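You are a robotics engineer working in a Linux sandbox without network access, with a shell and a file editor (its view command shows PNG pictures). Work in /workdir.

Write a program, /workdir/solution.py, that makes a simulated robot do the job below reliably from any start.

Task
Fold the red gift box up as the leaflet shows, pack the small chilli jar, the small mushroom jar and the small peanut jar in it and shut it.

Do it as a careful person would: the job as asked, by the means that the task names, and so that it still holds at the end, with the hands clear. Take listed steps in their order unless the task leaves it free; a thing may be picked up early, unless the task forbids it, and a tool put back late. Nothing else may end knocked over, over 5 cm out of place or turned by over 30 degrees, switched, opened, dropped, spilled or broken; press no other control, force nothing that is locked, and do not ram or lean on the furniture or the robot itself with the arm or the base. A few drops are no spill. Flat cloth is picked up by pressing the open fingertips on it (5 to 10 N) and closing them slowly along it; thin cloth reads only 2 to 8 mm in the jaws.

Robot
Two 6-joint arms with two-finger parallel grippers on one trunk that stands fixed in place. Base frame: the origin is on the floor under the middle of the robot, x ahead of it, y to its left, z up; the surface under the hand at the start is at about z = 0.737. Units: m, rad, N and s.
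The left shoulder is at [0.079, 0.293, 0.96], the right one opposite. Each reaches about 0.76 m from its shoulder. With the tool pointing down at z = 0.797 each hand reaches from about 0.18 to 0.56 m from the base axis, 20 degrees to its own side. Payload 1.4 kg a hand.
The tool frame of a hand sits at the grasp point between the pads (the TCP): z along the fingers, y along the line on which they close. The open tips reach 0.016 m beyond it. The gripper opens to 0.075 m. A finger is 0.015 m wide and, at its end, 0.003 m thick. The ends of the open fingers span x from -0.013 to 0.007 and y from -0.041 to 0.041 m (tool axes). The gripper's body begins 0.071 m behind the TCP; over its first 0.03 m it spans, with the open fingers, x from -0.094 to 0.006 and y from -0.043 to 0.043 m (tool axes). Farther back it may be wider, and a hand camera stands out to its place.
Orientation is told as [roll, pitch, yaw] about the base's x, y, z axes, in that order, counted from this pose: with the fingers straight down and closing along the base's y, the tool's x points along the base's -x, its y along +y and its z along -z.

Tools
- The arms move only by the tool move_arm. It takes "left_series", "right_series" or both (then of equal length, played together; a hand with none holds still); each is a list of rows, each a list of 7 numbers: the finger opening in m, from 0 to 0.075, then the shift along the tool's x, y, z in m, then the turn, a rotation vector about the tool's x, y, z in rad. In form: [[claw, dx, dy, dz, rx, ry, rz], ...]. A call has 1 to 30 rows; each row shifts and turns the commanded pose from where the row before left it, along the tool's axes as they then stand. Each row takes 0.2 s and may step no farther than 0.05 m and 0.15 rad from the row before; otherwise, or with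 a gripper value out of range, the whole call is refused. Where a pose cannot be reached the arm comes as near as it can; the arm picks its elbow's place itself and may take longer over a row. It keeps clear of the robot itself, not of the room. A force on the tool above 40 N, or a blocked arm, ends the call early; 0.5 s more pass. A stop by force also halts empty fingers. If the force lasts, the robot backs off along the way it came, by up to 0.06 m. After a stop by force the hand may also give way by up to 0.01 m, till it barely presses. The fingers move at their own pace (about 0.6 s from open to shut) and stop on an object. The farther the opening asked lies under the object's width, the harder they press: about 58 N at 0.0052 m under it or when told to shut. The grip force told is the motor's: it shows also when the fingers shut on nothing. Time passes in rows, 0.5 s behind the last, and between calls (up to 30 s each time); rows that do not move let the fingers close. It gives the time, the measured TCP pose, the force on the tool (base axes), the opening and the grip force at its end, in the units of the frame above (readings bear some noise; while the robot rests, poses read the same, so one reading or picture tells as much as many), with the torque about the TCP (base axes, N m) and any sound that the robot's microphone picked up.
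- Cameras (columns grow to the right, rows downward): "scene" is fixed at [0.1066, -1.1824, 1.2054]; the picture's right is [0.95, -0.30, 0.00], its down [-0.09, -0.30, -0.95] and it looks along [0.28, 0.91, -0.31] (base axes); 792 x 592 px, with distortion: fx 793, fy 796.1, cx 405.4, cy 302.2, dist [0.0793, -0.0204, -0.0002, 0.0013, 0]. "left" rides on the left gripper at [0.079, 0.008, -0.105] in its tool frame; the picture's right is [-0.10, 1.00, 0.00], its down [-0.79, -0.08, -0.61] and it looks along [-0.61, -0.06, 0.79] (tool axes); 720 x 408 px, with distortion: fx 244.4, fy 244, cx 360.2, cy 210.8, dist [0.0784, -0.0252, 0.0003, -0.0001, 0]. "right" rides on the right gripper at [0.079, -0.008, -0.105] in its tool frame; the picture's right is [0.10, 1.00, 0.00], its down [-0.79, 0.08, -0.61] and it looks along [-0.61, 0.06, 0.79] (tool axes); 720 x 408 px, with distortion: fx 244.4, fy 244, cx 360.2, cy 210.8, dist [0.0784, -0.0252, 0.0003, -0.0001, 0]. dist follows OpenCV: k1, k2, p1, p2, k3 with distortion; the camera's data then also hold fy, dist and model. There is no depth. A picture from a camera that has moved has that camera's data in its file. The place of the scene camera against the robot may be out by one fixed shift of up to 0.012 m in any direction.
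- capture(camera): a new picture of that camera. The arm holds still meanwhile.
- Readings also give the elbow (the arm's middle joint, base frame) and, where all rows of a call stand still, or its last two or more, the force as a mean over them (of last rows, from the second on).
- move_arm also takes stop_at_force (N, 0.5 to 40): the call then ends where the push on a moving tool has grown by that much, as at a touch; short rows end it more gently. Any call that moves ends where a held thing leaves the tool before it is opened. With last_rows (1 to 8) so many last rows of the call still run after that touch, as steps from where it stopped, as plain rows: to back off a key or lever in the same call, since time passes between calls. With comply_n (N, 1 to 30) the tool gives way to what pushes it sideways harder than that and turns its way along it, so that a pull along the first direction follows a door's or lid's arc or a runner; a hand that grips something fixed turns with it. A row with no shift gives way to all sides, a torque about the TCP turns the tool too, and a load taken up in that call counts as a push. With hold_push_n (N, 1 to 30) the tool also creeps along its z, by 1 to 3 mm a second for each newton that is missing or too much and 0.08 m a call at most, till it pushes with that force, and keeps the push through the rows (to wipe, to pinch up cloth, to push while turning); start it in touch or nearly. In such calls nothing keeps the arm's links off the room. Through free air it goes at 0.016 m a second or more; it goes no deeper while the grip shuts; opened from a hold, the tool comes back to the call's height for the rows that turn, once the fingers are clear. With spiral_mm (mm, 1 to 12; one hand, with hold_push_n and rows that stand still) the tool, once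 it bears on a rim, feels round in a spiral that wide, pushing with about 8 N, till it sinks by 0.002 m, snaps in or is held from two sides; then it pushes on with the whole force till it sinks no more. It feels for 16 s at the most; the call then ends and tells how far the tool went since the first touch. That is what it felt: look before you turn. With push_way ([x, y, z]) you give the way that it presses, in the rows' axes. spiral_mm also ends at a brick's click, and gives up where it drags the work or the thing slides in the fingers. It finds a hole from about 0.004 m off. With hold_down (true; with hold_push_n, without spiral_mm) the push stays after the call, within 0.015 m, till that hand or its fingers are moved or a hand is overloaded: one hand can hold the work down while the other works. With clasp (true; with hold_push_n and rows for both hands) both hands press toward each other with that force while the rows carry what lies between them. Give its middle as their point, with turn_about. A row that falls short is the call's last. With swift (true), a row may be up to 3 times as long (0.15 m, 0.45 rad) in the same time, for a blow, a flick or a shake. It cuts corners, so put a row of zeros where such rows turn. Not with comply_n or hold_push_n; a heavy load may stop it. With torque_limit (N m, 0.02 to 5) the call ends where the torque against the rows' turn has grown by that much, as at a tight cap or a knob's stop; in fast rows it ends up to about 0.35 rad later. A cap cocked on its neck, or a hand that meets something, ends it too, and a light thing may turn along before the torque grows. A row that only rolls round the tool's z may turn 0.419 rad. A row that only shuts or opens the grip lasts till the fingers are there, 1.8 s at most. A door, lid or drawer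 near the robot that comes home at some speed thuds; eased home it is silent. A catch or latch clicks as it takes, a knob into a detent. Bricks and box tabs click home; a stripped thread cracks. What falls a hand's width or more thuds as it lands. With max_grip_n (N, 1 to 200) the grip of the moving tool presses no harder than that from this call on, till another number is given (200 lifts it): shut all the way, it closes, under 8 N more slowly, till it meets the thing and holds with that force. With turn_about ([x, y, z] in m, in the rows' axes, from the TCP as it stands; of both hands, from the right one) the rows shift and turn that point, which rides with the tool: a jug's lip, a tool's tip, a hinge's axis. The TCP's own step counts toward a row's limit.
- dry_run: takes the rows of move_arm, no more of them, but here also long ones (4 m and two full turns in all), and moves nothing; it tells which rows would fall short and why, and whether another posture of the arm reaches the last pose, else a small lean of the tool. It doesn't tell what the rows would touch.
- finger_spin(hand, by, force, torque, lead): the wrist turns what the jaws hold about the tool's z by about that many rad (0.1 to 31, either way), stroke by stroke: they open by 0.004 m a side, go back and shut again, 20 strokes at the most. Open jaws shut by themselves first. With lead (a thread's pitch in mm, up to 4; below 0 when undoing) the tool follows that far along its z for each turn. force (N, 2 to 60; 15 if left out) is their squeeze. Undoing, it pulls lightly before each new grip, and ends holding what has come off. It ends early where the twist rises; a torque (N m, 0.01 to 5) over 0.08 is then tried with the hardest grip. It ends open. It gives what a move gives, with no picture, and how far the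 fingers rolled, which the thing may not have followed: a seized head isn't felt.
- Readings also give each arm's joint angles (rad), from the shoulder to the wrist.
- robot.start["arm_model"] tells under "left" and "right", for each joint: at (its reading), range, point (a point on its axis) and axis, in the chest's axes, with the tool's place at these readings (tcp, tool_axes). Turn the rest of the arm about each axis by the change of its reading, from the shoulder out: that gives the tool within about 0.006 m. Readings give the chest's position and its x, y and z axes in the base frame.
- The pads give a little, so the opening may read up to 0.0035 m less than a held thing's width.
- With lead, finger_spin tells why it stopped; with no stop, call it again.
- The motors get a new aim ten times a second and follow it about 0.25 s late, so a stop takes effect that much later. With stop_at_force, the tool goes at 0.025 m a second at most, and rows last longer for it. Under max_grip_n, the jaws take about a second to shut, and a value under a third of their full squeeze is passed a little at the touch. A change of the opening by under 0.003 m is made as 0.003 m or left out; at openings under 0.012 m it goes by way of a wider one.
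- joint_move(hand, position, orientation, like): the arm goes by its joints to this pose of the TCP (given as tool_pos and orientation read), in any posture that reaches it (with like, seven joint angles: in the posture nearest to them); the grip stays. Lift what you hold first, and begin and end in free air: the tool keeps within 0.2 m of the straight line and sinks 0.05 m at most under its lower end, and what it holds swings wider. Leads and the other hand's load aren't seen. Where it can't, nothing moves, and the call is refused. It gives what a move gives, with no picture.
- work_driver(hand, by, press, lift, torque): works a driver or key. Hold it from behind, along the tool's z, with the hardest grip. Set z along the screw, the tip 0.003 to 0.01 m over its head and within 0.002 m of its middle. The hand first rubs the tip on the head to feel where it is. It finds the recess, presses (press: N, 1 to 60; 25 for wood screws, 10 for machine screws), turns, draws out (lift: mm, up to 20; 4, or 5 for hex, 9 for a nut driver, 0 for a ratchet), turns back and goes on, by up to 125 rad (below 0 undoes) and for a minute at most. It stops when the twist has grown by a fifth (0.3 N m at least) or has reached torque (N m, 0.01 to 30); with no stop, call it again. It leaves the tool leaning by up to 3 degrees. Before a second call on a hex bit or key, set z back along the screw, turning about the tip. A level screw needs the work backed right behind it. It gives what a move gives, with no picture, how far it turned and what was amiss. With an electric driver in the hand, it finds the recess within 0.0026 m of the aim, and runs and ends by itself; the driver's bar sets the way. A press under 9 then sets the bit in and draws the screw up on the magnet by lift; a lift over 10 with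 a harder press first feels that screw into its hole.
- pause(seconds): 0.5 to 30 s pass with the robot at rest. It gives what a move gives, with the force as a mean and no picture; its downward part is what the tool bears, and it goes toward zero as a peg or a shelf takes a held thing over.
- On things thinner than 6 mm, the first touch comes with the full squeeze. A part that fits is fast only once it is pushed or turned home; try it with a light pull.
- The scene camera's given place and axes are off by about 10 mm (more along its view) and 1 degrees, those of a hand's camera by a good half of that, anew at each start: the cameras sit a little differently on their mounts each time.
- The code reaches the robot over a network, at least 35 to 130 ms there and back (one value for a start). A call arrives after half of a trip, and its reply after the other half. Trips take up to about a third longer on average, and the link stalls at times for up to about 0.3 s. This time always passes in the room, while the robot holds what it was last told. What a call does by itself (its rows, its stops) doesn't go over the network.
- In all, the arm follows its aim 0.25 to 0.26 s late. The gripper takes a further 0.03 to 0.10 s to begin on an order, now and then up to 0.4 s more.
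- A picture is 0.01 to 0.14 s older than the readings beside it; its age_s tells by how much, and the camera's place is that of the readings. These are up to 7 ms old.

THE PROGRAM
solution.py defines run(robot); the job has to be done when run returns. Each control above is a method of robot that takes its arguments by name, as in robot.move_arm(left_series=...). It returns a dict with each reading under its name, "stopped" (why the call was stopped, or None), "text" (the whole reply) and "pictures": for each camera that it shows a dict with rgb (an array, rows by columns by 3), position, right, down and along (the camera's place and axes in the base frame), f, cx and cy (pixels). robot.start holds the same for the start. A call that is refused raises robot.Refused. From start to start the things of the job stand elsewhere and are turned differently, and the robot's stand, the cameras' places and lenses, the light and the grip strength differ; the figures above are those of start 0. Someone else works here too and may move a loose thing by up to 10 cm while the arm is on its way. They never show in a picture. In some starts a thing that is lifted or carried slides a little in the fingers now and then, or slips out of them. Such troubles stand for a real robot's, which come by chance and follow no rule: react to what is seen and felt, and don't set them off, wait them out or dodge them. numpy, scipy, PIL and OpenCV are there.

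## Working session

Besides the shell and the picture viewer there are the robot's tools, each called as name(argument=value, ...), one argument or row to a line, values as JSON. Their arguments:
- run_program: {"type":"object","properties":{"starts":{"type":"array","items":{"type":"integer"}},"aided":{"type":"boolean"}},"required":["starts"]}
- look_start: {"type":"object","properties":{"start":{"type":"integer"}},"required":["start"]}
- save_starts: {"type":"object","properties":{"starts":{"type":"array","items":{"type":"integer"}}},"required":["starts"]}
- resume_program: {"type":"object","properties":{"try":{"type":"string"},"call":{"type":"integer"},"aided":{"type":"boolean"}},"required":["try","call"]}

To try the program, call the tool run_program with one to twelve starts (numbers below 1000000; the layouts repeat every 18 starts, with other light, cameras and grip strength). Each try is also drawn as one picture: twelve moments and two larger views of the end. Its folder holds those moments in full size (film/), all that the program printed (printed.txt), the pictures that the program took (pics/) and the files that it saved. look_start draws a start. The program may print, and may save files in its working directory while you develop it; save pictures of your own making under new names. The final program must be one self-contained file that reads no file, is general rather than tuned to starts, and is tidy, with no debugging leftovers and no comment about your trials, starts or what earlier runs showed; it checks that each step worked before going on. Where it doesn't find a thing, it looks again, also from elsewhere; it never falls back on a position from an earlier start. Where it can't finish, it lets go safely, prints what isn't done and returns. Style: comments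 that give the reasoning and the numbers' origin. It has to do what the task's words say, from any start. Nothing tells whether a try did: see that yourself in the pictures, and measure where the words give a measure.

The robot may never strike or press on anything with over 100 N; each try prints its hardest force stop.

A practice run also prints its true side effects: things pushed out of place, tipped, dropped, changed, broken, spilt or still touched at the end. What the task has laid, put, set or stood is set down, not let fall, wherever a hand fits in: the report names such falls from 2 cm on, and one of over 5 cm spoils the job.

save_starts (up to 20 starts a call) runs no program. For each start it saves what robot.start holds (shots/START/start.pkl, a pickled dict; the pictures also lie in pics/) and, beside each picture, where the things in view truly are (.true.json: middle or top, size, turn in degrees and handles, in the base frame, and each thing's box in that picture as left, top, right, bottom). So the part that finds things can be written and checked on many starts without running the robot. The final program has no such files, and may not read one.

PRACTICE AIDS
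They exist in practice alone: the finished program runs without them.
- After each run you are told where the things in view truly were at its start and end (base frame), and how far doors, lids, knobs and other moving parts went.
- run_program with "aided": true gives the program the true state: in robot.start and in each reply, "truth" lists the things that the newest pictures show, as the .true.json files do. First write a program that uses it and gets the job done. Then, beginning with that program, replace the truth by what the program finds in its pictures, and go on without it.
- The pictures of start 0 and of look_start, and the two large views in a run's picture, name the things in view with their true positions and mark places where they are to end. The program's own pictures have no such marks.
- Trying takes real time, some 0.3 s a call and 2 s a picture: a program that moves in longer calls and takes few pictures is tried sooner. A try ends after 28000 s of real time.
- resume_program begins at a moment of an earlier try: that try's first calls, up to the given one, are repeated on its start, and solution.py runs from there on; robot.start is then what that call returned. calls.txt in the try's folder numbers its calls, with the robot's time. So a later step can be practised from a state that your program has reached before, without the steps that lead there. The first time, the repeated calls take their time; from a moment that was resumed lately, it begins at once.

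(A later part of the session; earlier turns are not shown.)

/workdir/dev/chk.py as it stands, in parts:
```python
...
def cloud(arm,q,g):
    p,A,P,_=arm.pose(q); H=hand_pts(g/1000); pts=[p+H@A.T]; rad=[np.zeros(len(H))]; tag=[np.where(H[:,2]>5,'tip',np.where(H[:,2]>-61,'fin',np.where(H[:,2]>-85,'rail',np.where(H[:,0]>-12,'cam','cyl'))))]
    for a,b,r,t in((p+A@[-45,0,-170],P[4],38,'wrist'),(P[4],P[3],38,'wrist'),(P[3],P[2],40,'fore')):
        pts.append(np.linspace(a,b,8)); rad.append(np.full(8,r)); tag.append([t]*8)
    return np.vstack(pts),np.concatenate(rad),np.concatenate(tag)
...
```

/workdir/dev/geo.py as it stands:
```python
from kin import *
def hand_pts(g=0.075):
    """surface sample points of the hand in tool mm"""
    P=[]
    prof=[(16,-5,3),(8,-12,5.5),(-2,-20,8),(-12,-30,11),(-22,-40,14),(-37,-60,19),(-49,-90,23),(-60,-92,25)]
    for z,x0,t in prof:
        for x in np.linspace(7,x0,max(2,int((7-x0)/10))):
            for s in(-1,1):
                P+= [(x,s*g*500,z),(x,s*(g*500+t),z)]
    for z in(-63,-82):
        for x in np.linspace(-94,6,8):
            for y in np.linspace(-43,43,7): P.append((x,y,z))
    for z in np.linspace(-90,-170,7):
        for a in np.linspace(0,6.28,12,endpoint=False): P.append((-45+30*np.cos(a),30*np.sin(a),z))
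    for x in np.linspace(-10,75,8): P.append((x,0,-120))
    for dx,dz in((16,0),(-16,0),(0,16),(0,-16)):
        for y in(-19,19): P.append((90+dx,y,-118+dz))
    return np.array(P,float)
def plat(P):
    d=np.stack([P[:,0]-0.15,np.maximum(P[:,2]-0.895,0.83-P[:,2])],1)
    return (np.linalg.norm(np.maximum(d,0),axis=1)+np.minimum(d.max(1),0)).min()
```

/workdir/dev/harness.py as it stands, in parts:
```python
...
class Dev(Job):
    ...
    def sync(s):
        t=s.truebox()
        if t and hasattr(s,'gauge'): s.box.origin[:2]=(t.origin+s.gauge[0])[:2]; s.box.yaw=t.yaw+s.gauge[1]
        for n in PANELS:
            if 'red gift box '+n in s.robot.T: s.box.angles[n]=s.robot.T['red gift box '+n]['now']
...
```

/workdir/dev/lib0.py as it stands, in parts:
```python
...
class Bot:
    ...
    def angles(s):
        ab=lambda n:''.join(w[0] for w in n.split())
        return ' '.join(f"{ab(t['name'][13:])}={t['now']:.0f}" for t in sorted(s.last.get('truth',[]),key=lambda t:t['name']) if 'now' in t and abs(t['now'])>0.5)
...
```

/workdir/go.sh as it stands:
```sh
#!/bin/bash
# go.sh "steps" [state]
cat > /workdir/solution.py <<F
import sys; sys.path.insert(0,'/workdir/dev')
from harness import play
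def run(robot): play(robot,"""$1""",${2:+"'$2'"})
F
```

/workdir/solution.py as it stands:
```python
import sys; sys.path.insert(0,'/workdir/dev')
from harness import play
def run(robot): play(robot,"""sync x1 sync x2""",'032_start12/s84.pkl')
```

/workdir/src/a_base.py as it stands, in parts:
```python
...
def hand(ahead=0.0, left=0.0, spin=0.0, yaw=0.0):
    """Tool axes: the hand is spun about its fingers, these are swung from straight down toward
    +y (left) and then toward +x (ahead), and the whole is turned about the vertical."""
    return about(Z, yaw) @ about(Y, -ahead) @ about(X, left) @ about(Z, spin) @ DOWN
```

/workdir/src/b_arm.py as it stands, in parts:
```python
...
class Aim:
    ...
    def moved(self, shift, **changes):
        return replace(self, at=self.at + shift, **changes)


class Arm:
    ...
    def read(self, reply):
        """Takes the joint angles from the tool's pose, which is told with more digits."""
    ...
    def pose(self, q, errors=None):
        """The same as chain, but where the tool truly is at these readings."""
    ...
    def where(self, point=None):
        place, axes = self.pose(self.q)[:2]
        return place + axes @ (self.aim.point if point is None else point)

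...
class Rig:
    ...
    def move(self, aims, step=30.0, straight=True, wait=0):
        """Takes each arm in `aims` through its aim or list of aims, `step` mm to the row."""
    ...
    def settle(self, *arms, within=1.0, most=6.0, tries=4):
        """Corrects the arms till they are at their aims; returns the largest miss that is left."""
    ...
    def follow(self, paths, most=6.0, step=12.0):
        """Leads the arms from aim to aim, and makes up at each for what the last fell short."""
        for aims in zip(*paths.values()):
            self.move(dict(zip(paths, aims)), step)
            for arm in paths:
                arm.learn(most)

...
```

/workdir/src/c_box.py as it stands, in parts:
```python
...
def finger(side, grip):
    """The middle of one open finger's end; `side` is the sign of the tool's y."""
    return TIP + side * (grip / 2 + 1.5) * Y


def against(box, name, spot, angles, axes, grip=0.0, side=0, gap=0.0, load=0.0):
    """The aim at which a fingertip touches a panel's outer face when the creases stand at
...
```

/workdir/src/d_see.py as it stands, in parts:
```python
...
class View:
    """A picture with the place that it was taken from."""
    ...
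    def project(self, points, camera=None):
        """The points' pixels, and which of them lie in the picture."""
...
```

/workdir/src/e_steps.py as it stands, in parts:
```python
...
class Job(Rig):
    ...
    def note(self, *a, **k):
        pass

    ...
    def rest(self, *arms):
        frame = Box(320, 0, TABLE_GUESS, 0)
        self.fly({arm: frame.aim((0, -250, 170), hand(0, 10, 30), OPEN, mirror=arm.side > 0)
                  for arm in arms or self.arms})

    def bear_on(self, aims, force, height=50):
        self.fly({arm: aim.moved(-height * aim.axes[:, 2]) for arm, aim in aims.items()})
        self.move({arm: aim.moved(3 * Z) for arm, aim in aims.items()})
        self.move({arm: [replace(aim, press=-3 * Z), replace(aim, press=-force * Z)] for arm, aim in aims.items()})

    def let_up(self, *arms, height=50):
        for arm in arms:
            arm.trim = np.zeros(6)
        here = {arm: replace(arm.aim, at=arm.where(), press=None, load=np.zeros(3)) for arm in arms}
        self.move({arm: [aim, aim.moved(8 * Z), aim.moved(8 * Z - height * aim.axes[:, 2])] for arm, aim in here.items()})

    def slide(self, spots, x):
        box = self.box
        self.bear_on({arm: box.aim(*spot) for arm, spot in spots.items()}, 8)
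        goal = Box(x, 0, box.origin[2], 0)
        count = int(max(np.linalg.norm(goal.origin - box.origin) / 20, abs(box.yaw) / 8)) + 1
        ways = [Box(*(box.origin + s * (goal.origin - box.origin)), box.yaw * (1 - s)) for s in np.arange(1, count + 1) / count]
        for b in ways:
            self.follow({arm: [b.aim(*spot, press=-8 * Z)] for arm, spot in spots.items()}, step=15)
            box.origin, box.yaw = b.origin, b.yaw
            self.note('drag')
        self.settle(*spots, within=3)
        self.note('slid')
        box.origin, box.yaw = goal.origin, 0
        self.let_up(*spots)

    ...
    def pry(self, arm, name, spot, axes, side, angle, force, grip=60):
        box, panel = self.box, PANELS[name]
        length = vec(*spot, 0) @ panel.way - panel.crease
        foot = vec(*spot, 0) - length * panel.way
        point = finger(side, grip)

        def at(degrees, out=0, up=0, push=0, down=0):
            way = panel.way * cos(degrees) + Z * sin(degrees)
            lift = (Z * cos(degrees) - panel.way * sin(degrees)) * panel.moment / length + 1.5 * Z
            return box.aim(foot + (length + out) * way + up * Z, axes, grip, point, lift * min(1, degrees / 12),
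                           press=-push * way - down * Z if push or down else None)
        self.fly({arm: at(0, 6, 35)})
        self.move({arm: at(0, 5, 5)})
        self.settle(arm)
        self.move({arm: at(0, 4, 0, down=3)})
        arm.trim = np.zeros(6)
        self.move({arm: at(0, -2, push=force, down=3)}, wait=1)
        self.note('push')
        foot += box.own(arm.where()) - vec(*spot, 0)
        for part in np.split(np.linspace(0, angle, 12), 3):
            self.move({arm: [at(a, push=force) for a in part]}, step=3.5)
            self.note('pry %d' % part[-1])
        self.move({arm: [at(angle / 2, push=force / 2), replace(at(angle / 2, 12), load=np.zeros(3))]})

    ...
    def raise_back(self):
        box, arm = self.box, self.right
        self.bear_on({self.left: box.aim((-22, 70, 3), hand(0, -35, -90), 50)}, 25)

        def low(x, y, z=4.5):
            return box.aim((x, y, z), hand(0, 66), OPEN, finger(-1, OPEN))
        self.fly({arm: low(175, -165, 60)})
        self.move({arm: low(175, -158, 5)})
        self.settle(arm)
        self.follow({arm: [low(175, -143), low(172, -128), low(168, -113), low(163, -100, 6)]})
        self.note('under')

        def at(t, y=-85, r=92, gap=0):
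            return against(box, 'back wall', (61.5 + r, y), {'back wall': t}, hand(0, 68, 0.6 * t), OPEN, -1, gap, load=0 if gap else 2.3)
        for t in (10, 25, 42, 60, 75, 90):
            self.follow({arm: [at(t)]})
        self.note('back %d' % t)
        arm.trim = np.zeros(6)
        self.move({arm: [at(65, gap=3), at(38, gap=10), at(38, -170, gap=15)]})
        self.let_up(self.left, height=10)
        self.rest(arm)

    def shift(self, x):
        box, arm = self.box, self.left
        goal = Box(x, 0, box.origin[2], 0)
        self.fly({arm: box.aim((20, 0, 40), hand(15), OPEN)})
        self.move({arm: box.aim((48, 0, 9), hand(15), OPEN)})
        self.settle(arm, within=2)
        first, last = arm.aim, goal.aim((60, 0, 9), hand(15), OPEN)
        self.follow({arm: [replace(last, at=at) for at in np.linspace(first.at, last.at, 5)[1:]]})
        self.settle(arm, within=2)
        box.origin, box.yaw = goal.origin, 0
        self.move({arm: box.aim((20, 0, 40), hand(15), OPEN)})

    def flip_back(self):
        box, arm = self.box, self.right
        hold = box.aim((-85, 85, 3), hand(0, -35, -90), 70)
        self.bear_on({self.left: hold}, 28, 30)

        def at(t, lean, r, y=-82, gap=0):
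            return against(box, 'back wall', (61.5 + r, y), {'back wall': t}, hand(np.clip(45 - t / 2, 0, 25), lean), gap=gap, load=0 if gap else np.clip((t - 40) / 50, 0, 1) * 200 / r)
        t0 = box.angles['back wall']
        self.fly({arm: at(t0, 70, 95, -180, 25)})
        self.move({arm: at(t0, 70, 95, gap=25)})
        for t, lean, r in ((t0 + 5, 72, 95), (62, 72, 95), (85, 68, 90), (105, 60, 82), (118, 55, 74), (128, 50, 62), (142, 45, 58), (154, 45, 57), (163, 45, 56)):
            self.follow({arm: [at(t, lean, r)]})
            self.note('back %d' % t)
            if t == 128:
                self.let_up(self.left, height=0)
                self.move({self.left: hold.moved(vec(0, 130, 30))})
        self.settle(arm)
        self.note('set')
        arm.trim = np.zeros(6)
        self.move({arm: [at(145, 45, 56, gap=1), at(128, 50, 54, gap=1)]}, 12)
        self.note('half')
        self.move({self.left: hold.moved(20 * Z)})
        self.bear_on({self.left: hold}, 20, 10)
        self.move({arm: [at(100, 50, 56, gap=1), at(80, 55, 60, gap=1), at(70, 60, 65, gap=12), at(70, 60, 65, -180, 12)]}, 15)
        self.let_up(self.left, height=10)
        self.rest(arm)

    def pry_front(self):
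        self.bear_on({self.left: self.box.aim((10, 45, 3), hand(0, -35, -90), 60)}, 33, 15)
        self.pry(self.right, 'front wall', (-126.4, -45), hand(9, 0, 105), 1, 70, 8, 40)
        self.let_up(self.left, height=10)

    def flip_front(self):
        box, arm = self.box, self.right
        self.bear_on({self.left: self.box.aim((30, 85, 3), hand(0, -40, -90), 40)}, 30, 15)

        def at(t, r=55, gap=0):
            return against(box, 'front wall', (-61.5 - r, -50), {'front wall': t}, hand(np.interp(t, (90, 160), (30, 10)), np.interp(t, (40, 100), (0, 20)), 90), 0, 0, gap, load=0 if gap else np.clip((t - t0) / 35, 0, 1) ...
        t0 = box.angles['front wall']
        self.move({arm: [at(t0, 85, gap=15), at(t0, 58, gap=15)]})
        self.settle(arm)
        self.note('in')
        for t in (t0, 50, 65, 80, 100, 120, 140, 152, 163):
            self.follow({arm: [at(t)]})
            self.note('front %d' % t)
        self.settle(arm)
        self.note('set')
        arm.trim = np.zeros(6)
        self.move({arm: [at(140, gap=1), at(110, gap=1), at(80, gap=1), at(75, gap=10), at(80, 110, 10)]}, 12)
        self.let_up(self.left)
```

```bash
cd /workdir && python3 - <<'E'
s=open('/workdir/src/e_steps.py').read()
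i=s.index("    def shift(self"); k=s.index("    def flip_back")
s=s[:i]+'''    def shift(self, x):
        self.rest()
        self.slide({arm: ((-20, arm.side * 195, 3), hand(0)) for arm in self.arms}, x)

'''+s[k:]
s=s.replace("            self.note('drag')\n","")
s=s.replace("self.box.aim((10, 45, 3), hand(0, -35, -90), 60)}, 33, 15)","self.box.aim((5, 50, 3), hand(0, -42, -90), 60)}, 33, 30)")
s=s.replace("""        self.bear_on({self.left: self.box.aim((30, 85, 3), hand(0, -40, -90), 40)}, 30, 15)
""","""        hold = box.aim((12, 85, 3), hand(0, -42, -90), 50)
        self.bear_on({self.left: hold}, 30, 15)
""")
s=s.replace("(90, 160), (30, 10)","(90, 160), (26, 10)").replace("at(t0, 85, gap=15), at(t0, 58, gap=15)","at(t0, 75, gap=12), at(t0, 60, gap=12)")
s=s.replace("(t0, 50, 65, 80, 100, 120, 140, 152, 163)","(t0, 50, 65, 85, 108, 128, 142, 154, 163)")
s=s.replace("""            self.note('front %d' % t)
""","""            self.note('front %d' % t)
            if t == 128:
                self.let_up(self.left, height=0)
                self.move({self.left: hold.moved(vec(0, 110, 20))})
""")
s=s.replace("""at(80, 110, 10)]}, 12)
        self.let_up(self.left)""","""at(80, 110, 10)]}, 12)""")
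open('/workdir/src/e_steps.py','w').write(s)
E
./go.sh "sync raise_back sync shift(375) rest sync flip_back sync shift(415) rest sync pry_front sync flip_front" 022_start12/s52.pkl
```

```text
(no output)
```

resume_program(
  try="022_start12",
  call=52,
  aided=true,
)

```text
start 12: the program ran to its end; ended at 158 s after 70 calls; force stops 0; side effects: giftbox left inner is still touched; picture: runs/034_start12/film.png
truly, at the start (base frame, m): red gift box middle [0.41, 0.004, 0.737], turned -94.0 degrees; small chilli jar middle [0.498, 0.3, 0.755], turned -107.0 degrees; red gift box inside top [0.413, 0.003, 0.738], turned -94.0 degrees; small mushroom jar middle [0.661, 0.23, 0.755], turned -100.0 degrees; small peanut jar middle [0.446, -0.357, 0.755], turned 10.0 degrees; red gift box right front ear middle [0.309, -0.118, 0.737], turned to -0.0 degrees (shut 90.0, open 0.0); red gift box left front ear middle [0.325, 0.137, 0.737], turned to -0.0 degrees (shut 90.0, open 0.0); red gift box front wall middle [0.316, 0.01, 0.737], turned to 0.0 degrees (shut 90.0, open 0.0); red gift box right outer wall middle [0.401, -0.132, 0.737], turned to 0.0 degrees (shut 90.0, open 0.0); red gift box left outer wall middle [0.418, 0.139, 0.737], turned to 0.0 degrees (shut 90.0, open 0.0); red gift box left wall top middle [0.421, 0.175, 0.737], turned to 0.0 degrees (shut 90.0, open 0.0); red gift box right wall top middle [0.399, -0.168, 0.737], turned to 0.0 degrees (shut 90.0, open 0.0); red gift box left inner wall middle [0.423, 0.21, 0.737], turned to 0.0 degrees (shut 90.0, open 0.0); red gift box right inner wall middle [0.396, -0.203, 0.737], turned to 0.0 degrees (shut 90.0, open 0.0); red gift box right back ear middle [0.494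, -0.129, 0.737], turned to 0.0 degrees (shut 90.0, open 0.0); red gift box left back ear middle [0.51, 0.125, 0.737], turned to 0.0 degrees (shut 90.0, open 0.0)
truly, at the end (base frame, m): red gift box middle [0.321, 0.005, 0.737], turned -104.0 degrees; small chilli jar middle [0.498, 0.3, 0.755], turned -107.0 degrees; red gift box inside top [0.325, 0.004, 0.739], turned -104.0 degrees; small mushroom jar middle [0.661, 0.23, 0.755], turned -100.0 degrees; small peanut jar middle [0.446, -0.357, 0.755], turned 10.0 degrees; red gift box right inner wall middle [0.27, -0.196, 0.737], turned to 0.1 degrees (shut 90.0, open 0.0); red gift box left inner wall middle [0.372, 0.205, 0.737], turned to 0.2 degrees (shut 90.0, open 0.0); red gift box right wall top middle [0.278, -0.162, 0.737], turned to -0.0 degrees (shut 90.0, open 0.0); red gift box left wall top middle [0.363, 0.171, 0.737], turned to 0.0 degrees (shut 90.0, open 0.0); red gift box right outer wall middle [0.287, -0.127, 0.737], turned to 0.1 degrees (shut 90.0, open 0.0); red gift box left outer wall middle [0.354, 0.137, 0.737], turned to -0.2 degrees (shut 90.0, open 0.0); red gift box left front ear middle [0.262, 0.151, 0.737], turned to 1.2 degrees (shut 90.0, open 0.0); red gift box right front ear middle [0.2, -0.096, 0.737], turned to 0.0 degrees (shut 90.0, open 0.0); red gift box right back ear middle [0.359, -0.136, 0.766], turned to -0.3 degrees (shut 90.0, open 0.0); red gift box left back ear middle [0.422, 0.111, 0.767], turned to -0.6 degrees (shut 90.0, open 0.0); red gift box right lid wing middle [0.385, -0.131, 0.858], turned to 13.2 degrees (shut 90.0, open 0.0)
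truly, parts that move: red gift box right front ear turns from 90 (shut) to 0 (open) degrees: -0 at the start, -0 to -0 on the way, 0 at the end; red gift box left front ear turns from 90 (shut) to 0 (open) degrees: -0 at the start, -0 to 2.3 on the way, 1.2 at the end; red gift box front wall turns from 90 (shut) to 0 (open) degrees: 0 at the start, -0.9 to 0.1 on the way, -0.5 at the end; red gift box right outer wall turns from 90 (shut) to 0 (open) degrees: 0 at the start, -0.1 to 0.1 on the way, 0.1 at the end; red gift box left outer wall turns from 90 (shut) to 0 (open) degrees: 0 at the start, -0.2 to 2.2 on the way, -0.2 at the end; red gift box left wall top turns from 90 (shut) to 0 (open) degrees: 0 at the start, -0.1 to 0.1 on the way, 0 at the end; red gift box right wall top turns from 90 (shut) to 0 (open) degrees: 0 at the start, -0.1 to 0.1 on the way, -0 at the end; red gift box left inner wall turns from 90 (shut) to 0 (open) degrees: 0 at the start, 0 to 0.2 on the way, 0.2 at the end
65 under Le(-1,2,1)F(0,-1,-28) Re(1,-3,-1)F(-0,2,0) rlw=21
71 back 90 Re(4,1,3)F(-6,3,-2) bw=88 l=-5 low=2 rlw=0 box(-1,-0,0,-0,2)
74 == raise_back t=36 Le(0,0,-1)F(-0,0,1) Re(1,0,0)F(-0,-0,-0) bw=35 l=-0 rlw=12 box(-1,-1,0,-0,0)
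87 slid Le(3,1,0)F(2,-2,-8) Re(5,-0,-0)F(1,1,-8) low=-0 box(-9,1,0,0,0)
88 == shift(375) t=61 Le(-2,1,-2)F(0,-0,1) Re(-1,-2,-1)F(0,0,1) bw=35 rlw=12
89 == rest t=63 Le(-2,1,-2)F(0,0,1) Re(-0,1,-1)F(0,-0,1) bw=35 rlw=12
95 back 40 Le(-1,2,1)F(0,-1,-30) Re(0,-4,-8)F(0,1,1) bw=45 rlw=18 box(1,-0,0,0,0)
96 back 62 Re(-1,-2,-4)F(-0,2,1) bw=60 lfe=2 low=2 rlw=25 box(1,-0,0,0,2)
97 back 85 Re(0,-0,1)F(-1,2,1) bw=85 l=1 rlw=13
98 back 105 Re(2,1,4)F(-2,2,-1) bw=103 box(1,-1,0,0,0)
99 back 118 Re(4,3,8)F(-3,2,-3) bw=113 l=-1
100 back 128 Re(10,3,6)F(-4,2,-5) bw=118 l=-7
103 back 142 Le(-2,3,-0)F(0,-1,-2) Re(-14,4,5)F(-2,2,-7) bw=138 l=0 low=0 rbe=-2 box(-10,-1,0,-2,0)
104 back 154 Re(-10,4,13)F(-0,2,-11) bw=140 rbe=-7
105 back 163 Re(-1,-6,-15)F(-0,1,-6) bw=104 rbe=-1 box(-48,1,0,-12,0)
109 set bw=76 box(-54,4,0,-15,0)
110 half Re(1,1,1)F(0,-0,0) bw=72
117 == flip_back t=116 Le(-0,0,-1)F(-0,1,2) Re(-0,-2,0)F(-0,0,-0) bw=71 rlw=13
~~^^^^^^^^^^^^^^^^^^^^^^^^^^^^^^^^^^^^^^^^^^^^^^^^^^^^^^^^^
  File "/workdir/src/e_steps.py", line 40, in bear_on
    self.move({arm: [replace(aim, press=-3 * Z), replace(aim, press=-force * Z)] for arm, aim in aims.items()})
    ~~~~~~~~~^^^^^^^^^^^^^^^^^^^^^^^^^^^^^^^^^^^^^^^^^^^^^^^^^^^^^^^^^^^^^^^^^^^^^^^^^^^^^^^^^^^^^^^^^^^^^^^^^^
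  File "/workdir/src/b_arm.py", line 220, in move
    self.play(rows)
    ~~~~~~~~~^^^^^^
  File "/workdir/src/b_arm.py", line 236, in play
    raise Failed('a move ended early: ' + why)
a_base.Failed: a move ended early: right hand out of reach, approached as far as the arm can: row 1 (row 1: the arm would meet the robot's body; short by 0.005 m and 0.0 rad)

121 fail Le(0,0,0)F(0,0,0) Re(0,0,0)F(0,0,0) bw=71 rlw=13 box(-0,0,0,-0,0)
```

```bash
cd /workdir
cat > dev/t.py <<'E'
from chk import *
import pickle,glob
from harness import *
ims=[]
for st,c in (('032_start12/s131.pkl','032_start12/c132*'),):
    S=pickle.load(open('runs/'+st,'rb')); d=pickle.load(open(glob.glob('runs/'+c)[0],'rb')); v=View(d['pic']); z=2.4
    im=cv2.resize(np.clip((d['pic']['rgb'][...,::-1]/255.)**0.55*255,0,255).astype(np.uint8),None,fx=z,fy=z,interpolation=cv2.INTER_CUBIC)
    for a in S['arms']:
        P,r,t=cloud(a,a.q,a.grip); px=v.project(P)[0]; D=np.linalg.norm(P-v.camera[0],axis=1)
        for p,rr,dd in zip(px,r,D): cv2.circle(im,tuple((p*z).astype(int).tolist()),max(1,int(rr/dd*793*z)),(0,255,0),1)
        p,A,J,l=a.pose(a.q); print(a.name,(J-p)@A,l@A,np.degrees(a.q))
        for j,ll in zip(J[3:],l[3:]): q=(v.project(np.array([j,j+60*ll]))[0]*z).astype(int).tolist(); cv2.arrowedLine(im,q[0],q[1],(0,0,255),2)
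    cv2.imwrite('out/a.png',im[:900,300:1400])
E
python3 dev/t.py
```

```text
left [[ -53.4 -360.3 -158.2]
 [ -72.9 -340.6 -194.3]
 [-171.  -180.2 -379.6]
 [ -79.7    1.5 -230.5]
 [ -41.7   39.5 -166. ]
 [ -43.3   -0.  -130.7]] [[ 0.5  0.   0.9]
 [ 0.9 -0.  -0.5]
 [ 0.9 -0.  -0.5]
 [ 0.9 -0.  -0.5]
 [ 0.   1.   0. ]
 [-0.   0.  -1. ]] [  8.   37.7 110.2  33.1  61.  -86.5]
right [[ 246.2   87.8   -2.6]
 [ 223.9   86.5  -42.2]
 [ 170.1  114.4 -299.1]
 [ -51.4   11.3 -235.9]
 [ -82.1  -15.5 -162.6]
 [ -45.3   -0.4 -127.8]] [[-0.1  0.2 -1. ]
 [-0.4  0.9  0.2]
 [-0.4  0.9  0.2]
 [-0.4  0.9  0.2]
 [ 0.9  0.4 -0. ]
 [ 0.   0.   1. ]] [  7.8   6.5 109.7  58.7  79.5 -20.3]
```

View /workdir/out/a.png

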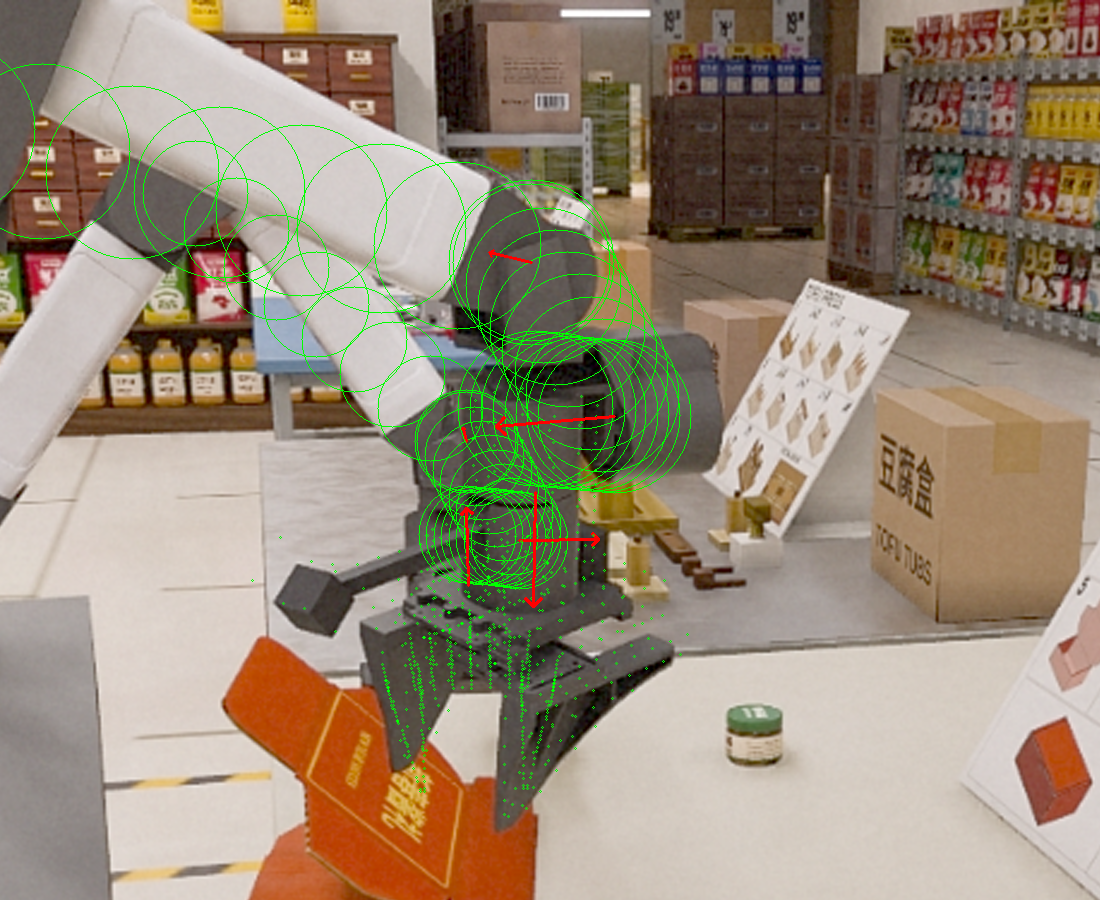

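```bash
cd /workdir && python3 - <<'E'
s=open('/workdir/dev/chk.py').read()
s=s.replace("p,A,P,_=arm.pose(q); H","p,A,P,ln=arm.pose(q); H").replace("(p+A@[-45,0,-170],P[4],38,'wrist'),(P[4],P[3],38,'wrist')","(p+A@[-45,0,-166],P[4]-25*ln[4],37,'j5'),(p+A@[-45,0,-166],P[3],36,'wrist')")
open('/workdir/dev/chk.py','w').write(s)
s=open('/workdir/src/e_steps.py').read()
i=s.index("    def flip_back"); k=s.index("    def pry_front")
s=s[:i]+'''    def flip_back(self):
        box, arm = self.box, self.right
        self.bear_on({self.left: box.aim((0, 210, 3), hand(0, -35, -90), OPEN)}, 28, 30)

        def at(t, lean, r, y=-75, gap=0):
            load = 0 if gap else np.clip((t - 40) / 50, 0, 1) * 200 / r
            return against(box, 'lid', (61.5 + r, y), {'back wall': t, 'lid': load * (r - 65) / 13}, hand(np.clip(52 - t / 2, 0, 30), lean), gap=gap, load=load)
        t0 = box.angles['back wall']
        self.fly({arm: at(t0, 72, 110, -180, 25)})
        self.move({arm: at(t0, 72, 110, gap=25)})
        for t, lean, r in ((t0 + 5, 74, 110), (62, 74, 120), (85, 70, 130), (105, 65, 130), (122, 60, 125), (137, 55, 110)):
            self.follow({arm: [at(t, lean, r)]})
            self.note('back %d' % t)
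        self.settle(arm, within=2)
        self.note('set')
        arm.trim = np.zeros(6)
        self.move({arm: [at(110, 60, 120, gap=1), at(80, 70, 120, gap=1), at(66, 72, 115, gap=12), at(66, 72, 115, -180, 12)]}, 20)
        self.let_up(self.left, height=30)
        self.rest()

'''+s[k:]
s=s.replace("hold = box.aim((12, 85, 3)","hold = box.aim((25, 85, 3)")
s=s.replace("(10, 25, 42, 60, 75, 90)","(10, 25, 42, 60, 75, 88)").replace("(-22, 70, 3)","(-28, 80, 3)")
open('/workdir/src/e_steps.py','w').write(s)
E
./go.sh "sync flip_back sync shift(415) rest sync pry_front sync flip_front" 034_start12/s89.pkl
```

```text
(no output)
```

resume_program(
  try="034_start12",
  call=89,
  aided=true,
)

```text
start 12: the program ran to its end; ended at 210 s after 66 calls; force stops 0; side effects: none; picture: runs/035_start12/film.png
truly, at the start (base frame, m): red gift box middle [0.41, 0.004, 0.737], turned -94.0 degrees; small chilli jar middle [0.498, 0.3, 0.755], turned -107.0 degrees; red gift box inside top [0.413, 0.003, 0.738], turned -94.0 degrees; small mushroom jar middle [0.661, 0.23, 0.755], turned -100.0 degrees; small peanut jar middle [0.446, -0.357, 0.755], turned 10.0 degrees; red gift box right front ear middle [0.309, -0.118, 0.737], turned to -0.0 degrees (shut 90.0, open 0.0); red gift box left front ear middle [0.325, 0.137, 0.737], turned to -0.0 degrees (shut 90.0, open 0.0); red gift box front wall middle [0.316, 0.01, 0.737], turned to 0.0 degrees (shut 90.0, open 0.0); red gift box right outer wall middle [0.401, -0.132, 0.737], turned to 0.0 degrees (shut 90.0, open 0.0); red gift box left outer wall middle [0.418, 0.139, 0.737], turned to 0.0 degrees (shut 90.0, open 0.0); red gift box left wall top middle [0.421, 0.175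, 0.737], turned to 0.0 degrees (shut 90.0, open 0.0); red gift box right wall top middle [0.399, -0.168, 0.737], turned to 0.0 degrees (shut 90.0, open 0.0); red gift box left inner wall middle [0.423, 0.21, 0.737], turned to 0.0 degrees (shut 90.0, open 0.0); red gift box right inner wall middle [0.396, -0.203, 0.737], turned to 0.0 degrees (shut 90.0, open 0.0); red gift box right back ear middle [0.494, -0.129, 0.737], turned to 0.0 degrees (shut 90.0, open 0.0); red gift box left back ear middle [0.51, 0.125, 0.737], turned to 0.0 degrees (shut 90.0, open 0.0)
truly, at the end (base frame, m): red gift box middle [0.42, -0.001, 0.737], turned -88.0 degrees; small chilli jar middle [0.498, 0.3, 0.755], turned -107.0 degrees; red gift box inside top [0.424, -0.001, 0.738], turned -88.0 degrees; small mushroom jar middle [0.661, 0.23, 0.755], turned -100.0 degrees; small peanut jar middle [0.446, -0.357, 0.755], turned 10.0 degrees; red gift box left inner wall middle [0.414, 0.206, 0.737], turned to 0.1 degrees (shut 90.0, open 0.0); red gift box left wall top middle [0.415, 0.171, 0.737], turned to -0.1 degrees (shut 90.0, open 0.0); red gift box left outer wall middle [0.416, 0.135, 0.737], turned to 0.1 degrees (shut 90.0, open 0.0); red gift box left back ear middle [0.492, 0.129, 0.765], turned to -1.2 degrees (shut 90.0, open 0.0); red gift box front wall middle [0.326, -0.003, 0.737], turned to 0.0 degrees (shut 90.0, open 0.0); red gift box right front ear middle [0.331, -0.131, 0.737], turned to 0.0 degrees (shut 90.0, open 0.0); red gift box left front ear middle [0.324, 0.124, 0.737], turned to 1.1 degrees (shut 90.0, open 0.0); red gift box left lid wing middle [0.531, 0.119, 0.851], turned to 0.0 degrees (shut 90.0, open 0.0); red gift box right outer wall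 middle [0.424, -0.137, 0.737], turned to 0.0 degrees (shut 90.0, open 0.0); red gift box right wall top middle [0.425, -0.172, 0.737], turned to -0.1 degrees (shut 90.0, open 0.0); red gift box back wall middle [0.495, 0.001, 0.766], turned to 64.9 degrees (shut 90.0, open 0.0)
truly, parts that move: red gift box right front ear turns from 90 (shut) to 0 (open) degrees: -0 at the start, -0 to -0 on the way, 0 at the end; red gift box left front ear turns from 90 (shut) to 0 (open) degrees: -0 at the start, -0 to 1.4 on the way, 1.1 at the end; red gift box front wall turns from 90 (shut) to 0 (open) degrees: 0 at the start, 0 to 1 on the way, 0 at the end; red gift box right outer wall turns from 90 (shut) to 0 (open) degrees: 0 at the start, -0.1 to 0.1 on the way, 0 at the end; red gift box left outer wall turns from 90 (shut) to 0 (open) degrees: 0 at the start, 0 to 3.6 on the way, 0.1 at the end; red gift box left wall top turns from 90 (shut) to 0 (open) degrees: 0 at the start, -0.2 to 4.6 on the way, -0.1 at the end; red gift box right wall top turns from 90 (shut) to 0 (open) degrees: 0 at the start, -0.1 to 0.1 on the way, -0.1 at the end; red gift box left inner wall turns from 90 (shut) to 0 (open) degrees: 0 at the start, 0 to 4.5 on the way, 0.1 at the end
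95 back 40 Le(-2,2,1)F(0,-1,-29) Re(2,-2,-4)F(-0,1,0) bw=42 low=2 rlw=16 box(0,0,2,0,4)
96 back 62 Re(-1,-0,0)F(-1,1,0) bw=50 lwt=4 liw=4 box(0,2,9,0,11)
97 back 85 Re(2,-2,-2)F(-2,1,1) bw=84 lbe=-4 low=4 rlw=14 box(0,3,11,0,13)
98 back 105 Re(-2,0,-1)F(-1,2,-0) bw=107 l=5 lbe=-1 low=0 lwt=-0 liw=0 box(0,-0,0,-0,0)
99 back 122 Re(-3,1,2)F(-1,1,-2) bw=123
100 back 137 Re(0,2,7)F(-1,1,-2) bw=135
102 set bw=137 l=9 lbe=-3 rbe=-3
105 == flip_back t=37 Le(0,2,-2)F(-0,-0,2) Re(2,-1,-2)F(-0,0,0) bw=137 l=9 rlw=13
114 slid Le(-1,2,0)F(4,-0,-7) Re(-1,-2,-0)F(4,1,-7) box(-7,-0,0,-0,0)
115 == shift(415) t=53 Le(-2,0,-2)F(0,-0,1) Re(-0,-0,-2)F(-0,-0,1) bw=137 l=9 rlw=13
116 == rest t=54 Le(1,1,-1)F(0,-0,1) Re(2,0,-2)F(-0,-0,1) bw=137 l=9 rlw=13
127 push Le(1,0,1)F(-0,-0,-34) Re(-4,-5,2)F(9,1,-5) bw=65 l=0 box(2,0,0,1,0)
128 pry 19 Re(56,16,17)F(-0,-0,1)
129 pry 44 Re(38,9,5)F(1,0,-0)
130 pry 70 Re(10,5,-5)F(3,-1,-2)
132 == pry_front t=90 Le(-2,-1,-1)F(0,1,1) Re(1,-2,-4)F(-1,0,3) bw=65 rlw=13
140 in Le(-2,1,0)F(0,-0,-30) Re(-4,-0,17)F(11,-0,-20) box(0,0,0,0,0)
141 front 1 Re(-9,-0,5)F(9,-0,-14)
142 front 50 Re(23,7,9)F(0,-0,0)
143 front 65 Re(8,5,3)F(1,-0,-1)
144 front 85 Re(1,1,-2)F(-1,-0,1)
145 front 108 Re(-4,-1,-2)F(-0,-0,0)
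146 front 128 Re(-9,-3,-7)F(-0,-0,1)
149 front 142 Le(-2,2,-5)F(0,-0,1) Re(-8,-2,-5)F(-0,-0,1)
150 front 154 Re(-7,-3,-4)F(-0,-0,1)
151 front 163 Re(-5,-2,-2)F(-0,-0,1)
154 set
155 == flip_front t=124 Le(-2,2,-5)F(-0,-0,1) Re(-2,-1,-3)F(-0,-0,1) bw=65 rlw=13
```

```bash
cd /workdir && python3 - <<'E'
s=open('/workdir/src/e_steps.py').read()
s=s.replace("hand(9, 0, 105), 1, 70, 8, 40)","hand(7, 5, 100), 1, 62, 7.5, 52)")
s=s.replace("self.box.aim((5, 50, 3), hand(0, -42, -90), 60)}, 33, 30)","self.box.aim((18, 50, 3), hand(0, -42, -90), 60)}, 33, 30)")
s=s.replace("""        for part in np.split(np.linspace(0, angle, 12), 3):
            self.move({arm: [at(a, push=force) for a in part]}, step=3.5)
""","""        for part in (np.arange(0, 8, 1.0), np.arange(8, 20, 2.0), np.linspace(20, angle, 6)):
            self.move({arm: [at(a, push=force) for a in part]}, step=3.5)
""")
s=s.replace("""        arm.trim = np.zeros(6)
        self.move({arm: at(0, -2""","""        self.note('down')
        arm.trim = np.zeros(6)
        self.move({arm: at(0, -2""")
s=s.replace("((t0 + 5, 74, 110), (62, 74, 120), (85, 70, 130), (105, 65, 130), (122, 60, 125), (137, 55, 110))","((t0 + 5, 74, 130), (62, 74, 124), (85, 70, 118), (105, 65, 114), (122, 60, 110), (137, 55, 105))").replace("at(t0, 72, 110","at(t0, 72, 130").replace("at(110, 60, 120, gap=1), at(80, 70, 120, gap=1), at(66, 72, 115, gap=12), at(66, 72, 115, -180, 12)","at(110, 60, 105, gap=1), at(80, 70, 105, gap=1), at(62, 72, 105, gap=12), at(62, 72, 105, -180, 12)")
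s=s.replace("""        t0 = box.angles['front wall']
""","""        t0 = box.angles['front wall']
        assert t0 > 15
""")
open('/workdir/src/e_steps.py','w').write(s)
E
./go.sh "sync pry_front sync flip_front" 035_start12/s116.pkl
```

```text
(no output)
```

resume_program(
  try="035_start12",
  call=116,
  aided=true,
)

```text
start 12: the program ran to its end; ended at 182 s after 17 calls; force stops 0; side effects: giftbox is still touched; picture: runs/036_start12/film.png
truly, at the start (base frame, m): red gift box middle [0.41, 0.004, 0.737], turned -94.0 degrees; small chilli jar middle [0.498, 0.3, 0.755], turned -107.0 degrees; red gift box inside top [0.413, 0.003, 0.738], turned -94.0 degrees; small mushroom jar middle [0.661, 0.23, 0.755], turned -100.0 degrees; small peanut jar middle [0.446, -0.357, 0.755], turned 10.0 degrees; red gift box right front ear middle [0.309, -0.118, 0.737], turned to -0.0 degrees (shut 90.0, open 0.0); red gift box left front ear middle [0.325, 0.137, 0.737], turned to -0.0 degrees (shut 90.0, open 0.0); red gift box front wall middle [0.316, 0.01, 0.737], turned to 0.0 degrees (shut 90.0, open 0.0); red gift box right outer wall middle [0.401, -0.132, 0.737], turned to 0.0 degrees (shut 90.0, open 0.0); red gift box left outer wall middle [0.418, 0.139, 0.737], turned to 0.0 degrees (shut 90.0, open 0.0); red gift box left wall top middle [0.421, 0.175, 0.737], turned to 0.0 degrees (shut 90.0, open 0.0); red gift box right wall top middle [0.399, -0.168, 0.737], turned to 0.0 degrees (shut 90.0, open 0.0); red gift box left inner wall middle [0.423, 0.21, 0.737], turned to 0.0 degrees (shut 90.0, open 0.0); red gift box right inner wall middle [0.396, -0.203, 0.737], turned to 0.0 degrees (shut 90.0, open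 0.0); red gift box right back ear middle [0.494, -0.129, 0.737], turned to 0.0 degrees (shut 90.0, open 0.0); red gift box left back ear middle [0.51, 0.125, 0.737], turned to 0.0 degrees (shut 90.0, open 0.0)
truly, at the end (base frame, m): red gift box middle [0.418, 0.0, 0.737], turned -89.0 degrees; small chilli jar middle [0.498, 0.3, 0.755], turned -107.0 degrees; red gift box inside top [0.422, 0.0, 0.738], turned -89.0 degrees; small mushroom jar middle [0.661, 0.23, 0.755], turned -100.0 degrees; small peanut jar middle [0.446, -0.357, 0.755], turned 10.0 degrees; red gift box left outer wall middle [0.416, 0.135, 0.737], turned to 0.0 degrees (shut 90.0, open 0.0); red gift box left back ear middle [0.491, 0.128, 0.765], turned to -1.2 degrees (shut 90.0, open 0.0); red gift box front wall middle [0.324, -0.002, 0.737], turned to 1.0 degrees (shut 90.0, open 0.0); red gift box left wall top middle [0.415, 0.171, 0.737], turned to -0.1 degrees (shut 90.0, open 0.0); red gift box right front ear middle [0.327, -0.129, 0.737], turned to 0.0 degrees (shut 90.0, open 0.0); red gift box back wall middle [0.493, 0.001, 0.767], turned to 65.0 degrees (shut 90.0, open 0.0); red gift box left inner wall middle [0.415, 0.207, 0.737], turned to 0.1 degrees (shut 90.0, open 0.0); red gift box left front ear middle [0.323, 0.126, 0.738], turned to 1.1 degrees (shut 90.0, open 0.0); red gift box left lid wing middle [0.53, 0.117, 0.851], turned to 0.0 degrees (shut 90.0, open 0.0); red gift box right outer wall middle [0.42, -0.136, 0.737], turned to 0.0 degrees (shut 90.0, open 0.0); red gift box lid middle [0.532, 0.001, 0.85], turned to 0.4 degrees (shut 90.0, open 0.0)
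truly, parts that move: red gift box right front ear turns from 90 (shut) to 0 (open) degrees: -0 at the start, -0 to -0 on the way, 0 at the end; red gift box left front ear turns from 90 (shut) to 0 (open) degrees: -0 at the start, -0 to 1.4 on the way, 1.1 at the end; red gift box front wall turns from 90 (shut) to 0 (open) degrees: 0 at the start, 0 to 1 on the way, 1 at the end; red gift box right outer wall turns from 90 (shut) to 0 (open) degrees: 0 at the start, -0.1 to 0 on the way, 0 at the end; red gift box left outer wall turns from 90 (shut) to 0 (open) degrees: 0 at the start, 0 to 3.6 on the way, 0 at the end; red gift box left wall top turns from 90 (shut) to 0 (open) degrees: 0 at the start, -0.2 to 4.6 on the way, -0.1 at the end; red gift box right wall top turns from 90 (shut) to 0 (open) degrees: 0 at the start, -0.1 to 0 on the way, -0.1 at the end; red gift box left inner wall turns from 90 (shut) to 0 (open) degrees: 0 at the start, 0 to 4.5 on the way, 0.1 at the end
123 down Le(-1,0,1)F(-0,0,-33) Re(-1,-0,2)F(0,0,-4) bw=65 l=0 box(0,-0,0,0,0)
124 push Re(-5,-4,2)F(8,0,-5)
125 pry 7 Re(49,17,15)F(1,-0,1)
126 pry 18 Re(51,14,14)F(0,0,2)
127 pry 62 Re(41,9,5)F(0,0,-0)
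129 == pry_front t=32 Le(-2,-1,-3)F(0,1,1) Re(0,-4,-3)F(-1,0,4) bw=65 rlw=13
Traceback (most recent call last):
  File "/workdir/dev/harness.py", line 67, in play
    spy.tag=st.split('(')[0]; eval(('x.'+st+'(j)' if st[0]=='x' else 'j.'+st+('' if '(' in st else '()')),{'j':j,'L':j.left,'R':j.right,**globals()})
                              ~~~~^^^^^^^^^^^^^^^^^^^^^^^^^^^^^^^^^^^^^^^^^^^^^^^^^^^^^^^^^^^^^^^^^^^^^^^^^^^^^^^^^^^^^^^^^^^^^^^^^^^^^^^^^^^^^^^^^^^
  File "<string>", line 1, in <module>
  File "/workdir/src/e_steps.py", line 154, in flip_front
    assert t0 > 15
           ^^^^^^^
AssertionError

132 fail Le(-1,-1,1)F(-0,1,-29) Re(1,-4,-3)F(-1,0,4) bw=65 rlw=13
```

```bash
cd /workdir && cat > dev/x.py <<'E'
from e_steps import *
import re,pickle
def x1(j):
    j.bear_on({j.left: j.box.aim((18, 55, 3), hand(0, -42, -90), 60)}, 33, 30)
def x2(j):
  for axes,force,tag in ((hand(10,0,90),6,'a10 s90 6'),(hand(16,0,90),6,'a16 s90 6'),(hand(10,0,90),8,'a10 s90 8'),(hand(6,0,90),6,'a6 s90 6'),(hand(10,0,85),6,'a10 s85 6'),(hand(10,0,95),6,'a10 s95 6'),(hand(10,8,90),6,'a10 l8 6'),(hand(10,-8,90),6,'a10 l-8 6')):
    j.sync()
    box=j.box; arm=j.right; name='front wall'; spot=(-126.4,-60); grip=52
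    panel=PANELS[name]; length=64.9; foot=vec(*spot,0)-length*panel.way; point=finger(1,grip)
    def at(degrees, out=0, up=0, push=0, down=0):
        way = panel.way * cos(degrees) + Z * sin(degrees)
        return box.aim(foot + (length + out) * way + up * Z, axes, grip, point, 4*Z*min(1,degrees/12),press=-push * way - down * Z if push or down else None)
    j.fly({arm: at(0, 8, 25)}); j.move({arm: at(0, 5, 5)}); j.settle(arm,tries=2); j.move({arm: at(0, 4, 0, down=3)})
    arm.trim = np.zeros(6)
    j.move({arm: at(0, -2, push=force, down=3)}, wait=1); o=[tag,box.own(arm.where())]
    foot += box.own(arm.where()) - vec(*spot, 0)
    for a in (0,4,8,11,14):
        j.move({arm: at(a, push=force)},1.5); o.append(j.robot.T['red gift box front wall']['now'])
        if box.own(arm.where())[0]>-115: o.append('slip'); break
    print(*o)
    j.move({arm: [at(0,0,15), at(0,12,15)]})
E
./go.sh "sync x1 x2" 035_start12/s116.pkl
```

```text
(no output)
```

resume_program(
  try="035_start12",
  call=116,
  aided=true,
)

```text
start 12: the program ran to its end; ended at 256 s after 87 calls; force stops 0; side effects: giftbox is still touched; picture: runs/037_start12/film.png
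truly, at the start (base frame, m): red gift box middle [0.41, 0.004, 0.737], turned -94.0 degrees; small chilli jar middle [0.498, 0.3, 0.755], turned -107.0 degrees; red gift box inside top [0.413, 0.003, 0.738], turned -94.0 degrees; small mushroom jar middle [0.661, 0.23, 0.755], turned -100.0 degrees; small peanut jar middle [0.446, -0.357, 0.755], turned 10.0 degrees; red gift box right front ear middle [0.309, -0.118, 0.737], turned to -0.0 degrees (shut 90.0, open 0.0); red gift box left front ear middle [0.325, 0.137, 0.737], turned to -0.0 degrees (shut 90.0, open 0.0); red gift box front wall middle [0.316, 0.01, 0.737], turned to 0.0 degrees (shut 90.0, open 0.0); red gift box right outer wall middle [0.401, -0.132, 0.737], turned to 0.0 degrees (shut 90.0, open 0.0); red gift box left outer wall middle [0.418, 0.139, 0.737], turned to 0.0 degrees (shut 90.0, open 0.0); red gift box left wall top middle [0.421, 0.175, 0.737], turned to 0.0 degrees (shut 90.0, open 0.0); red gift box right wall top middle [0.399, -0.168, 0.737], turned to 0.0 degrees (shut 90.0, open 0.0); red gift box left inner wall middle [0.423, 0.21, 0.737], turned to 0.0 degrees (shut 90.0, open 0.0); red gift box right inner wall middle [0.396, -0.203, 0.737], turned to 0.0 degrees (shut 90.0, open 0.0); red gift box right back ear middle [0.494, -0.129, 0.737], turned to 0.0 degrees (shut 90.0, open 0.0); red gift box left back ear middle [0.51, 0.125, 0.737], turned to 0.0 degrees (shut 90.0, open 0.0)
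truly, at the end (base frame, m): red gift box middle [0.421, -0.001, 0.737], turned -88.0 degrees; small chilli jar middle [0.498, 0.3, 0.755], turned -107.0 degrees; red gift box inside top [0.425, 0.0, 0.738], turned -88.0 degrees; small mushroom jar middle [0.661, 0.23, 0.755], turned -100.0 degrees; small peanut jar middle [0.446, -0.357, 0.755], turned 10.0 degrees; red gift box left outer wall middle [0.416, 0.135, 0.737], turned to 0.0 degrees (shut 90.0, open 0.0); red gift box front wall middle [0.327, -0.004, 0.737], turned to 0.2 degrees (shut 90.0, open 0.0); red gift box right front ear middle [0.333, -0.131, 0.737], turned to 0.0 degrees (shut 90.0, open 0.0); red gift box left back ear middle [0.491, 0.13, 0.765], turned to -1.2 degrees (shut 90.0, open 0.0); red gift box back wall middle [0.496, 0.002, 0.767], turned to 65.0 degrees (shut 90.0, open 0.0); red gift box left wall top middle [0.415, 0.171, 0.737], turned to -0.1 degrees (shut 90.0, open 0.0); red gift box left front ear middle [0.324, 0.123, 0.738], turned to 1.1 degrees (shut 90.0, open 0.0); red gift box left inner wall middle [0.413, 0.206, 0.737], turned to 0.1 degrees (shut 90.0, open 0.0); red gift box right outer wall middle [0.426, -0.136, 0.737], turned to 0.0 degrees (shut 90.0, open 0.0); red gift box left lid wing middle [0.531, 0.12, 0.851], turned to 0.0 degrees (shut 90.0, open 0.0); red gift box lid middle [0.535, 0.004, 0.85], turned to 0.4 degrees (shut 90.0, open 0.0)
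truly, parts that move: red gift box right front ear turns from 90 (shut) to 0 (open) degrees: -0 at the start, -0 to -0 on the way, 0 at the end; red gift box left front ear turns from 90 (shut) to 0 (open) degrees: -0 at the start, -0 to 1.1 on the way, 1.1 at the end; red gift box front wall turns from 90 (shut) to 0 (open) degrees: 0 at the start, 0 to 8.3 on the way, 0.2 at the end; red gift box right outer wall turns from 90 (shut) to 0 (open) degrees: 0 at the start, 0 to 0 on the way, 0 at the end; red gift box left outer wall turns from 90 (shut) to 0 (open) degrees: 0 at the start, 0 to 0 on the way, 0 at the end; red gift box left wall top turns from 90 (shut) to 0 (open) degrees: 0 at the start, -0.1 to 0 on the way, -0.1 at the end; red gift box right wall top turns from 90 (shut) to 0 (open) degrees: 0 at the start, -0.1 to 0 on the way, -0.1 at the end; red gift box left inner wall turns from 90 (shut) to 0 (open) degrees: 0 at the start, 0 to 0.1 on the way, 0.1 at the end
119 == x1 t=5 Le(-0,1,1)F(-0,-0,-34) Re(2,0,-2)F(-0,-0,1) bw=65 l=0 rlw=13 box(0,-0,0,0,0)
a10 s90 6 [-128.4  -63.2    1.5] 0.0 1.2 5.5 -0.0 slip
a16 s90 6 [-128.3  -62.8    1.6] 0.0 1.3 5.3 0.1 slip
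a10 s90 8 [-127.1  -63.2    1.8] 0.0 1.5 5.3 8.3 0.0 slip
a6 s90 6 [-129.1  -62.8    1.4] 0.0 0.8 4.9 8.3 -0.0 slip
a10 s85 6 [-128.8  -63.5    1.7] 0.1 1.0 0.7 slip
a10 s95 6 [-128.9  -62.2    1.7] 0.5 1.9 5.6 0.5 slip
a10 l8 6 [-128.8  -63.5    1.6] 0.1 0.9 5.6 0.5 slip
a10 l-8 6 [-128.4  -61.6    3.5] 0.5 1.9 6.4 0.2 slip
203 == x2 t=152 Le(1,0,1)F(1,-1,-34) Re(1,-2,-3)F(-1,0,2) bw=65 rlw=13
```

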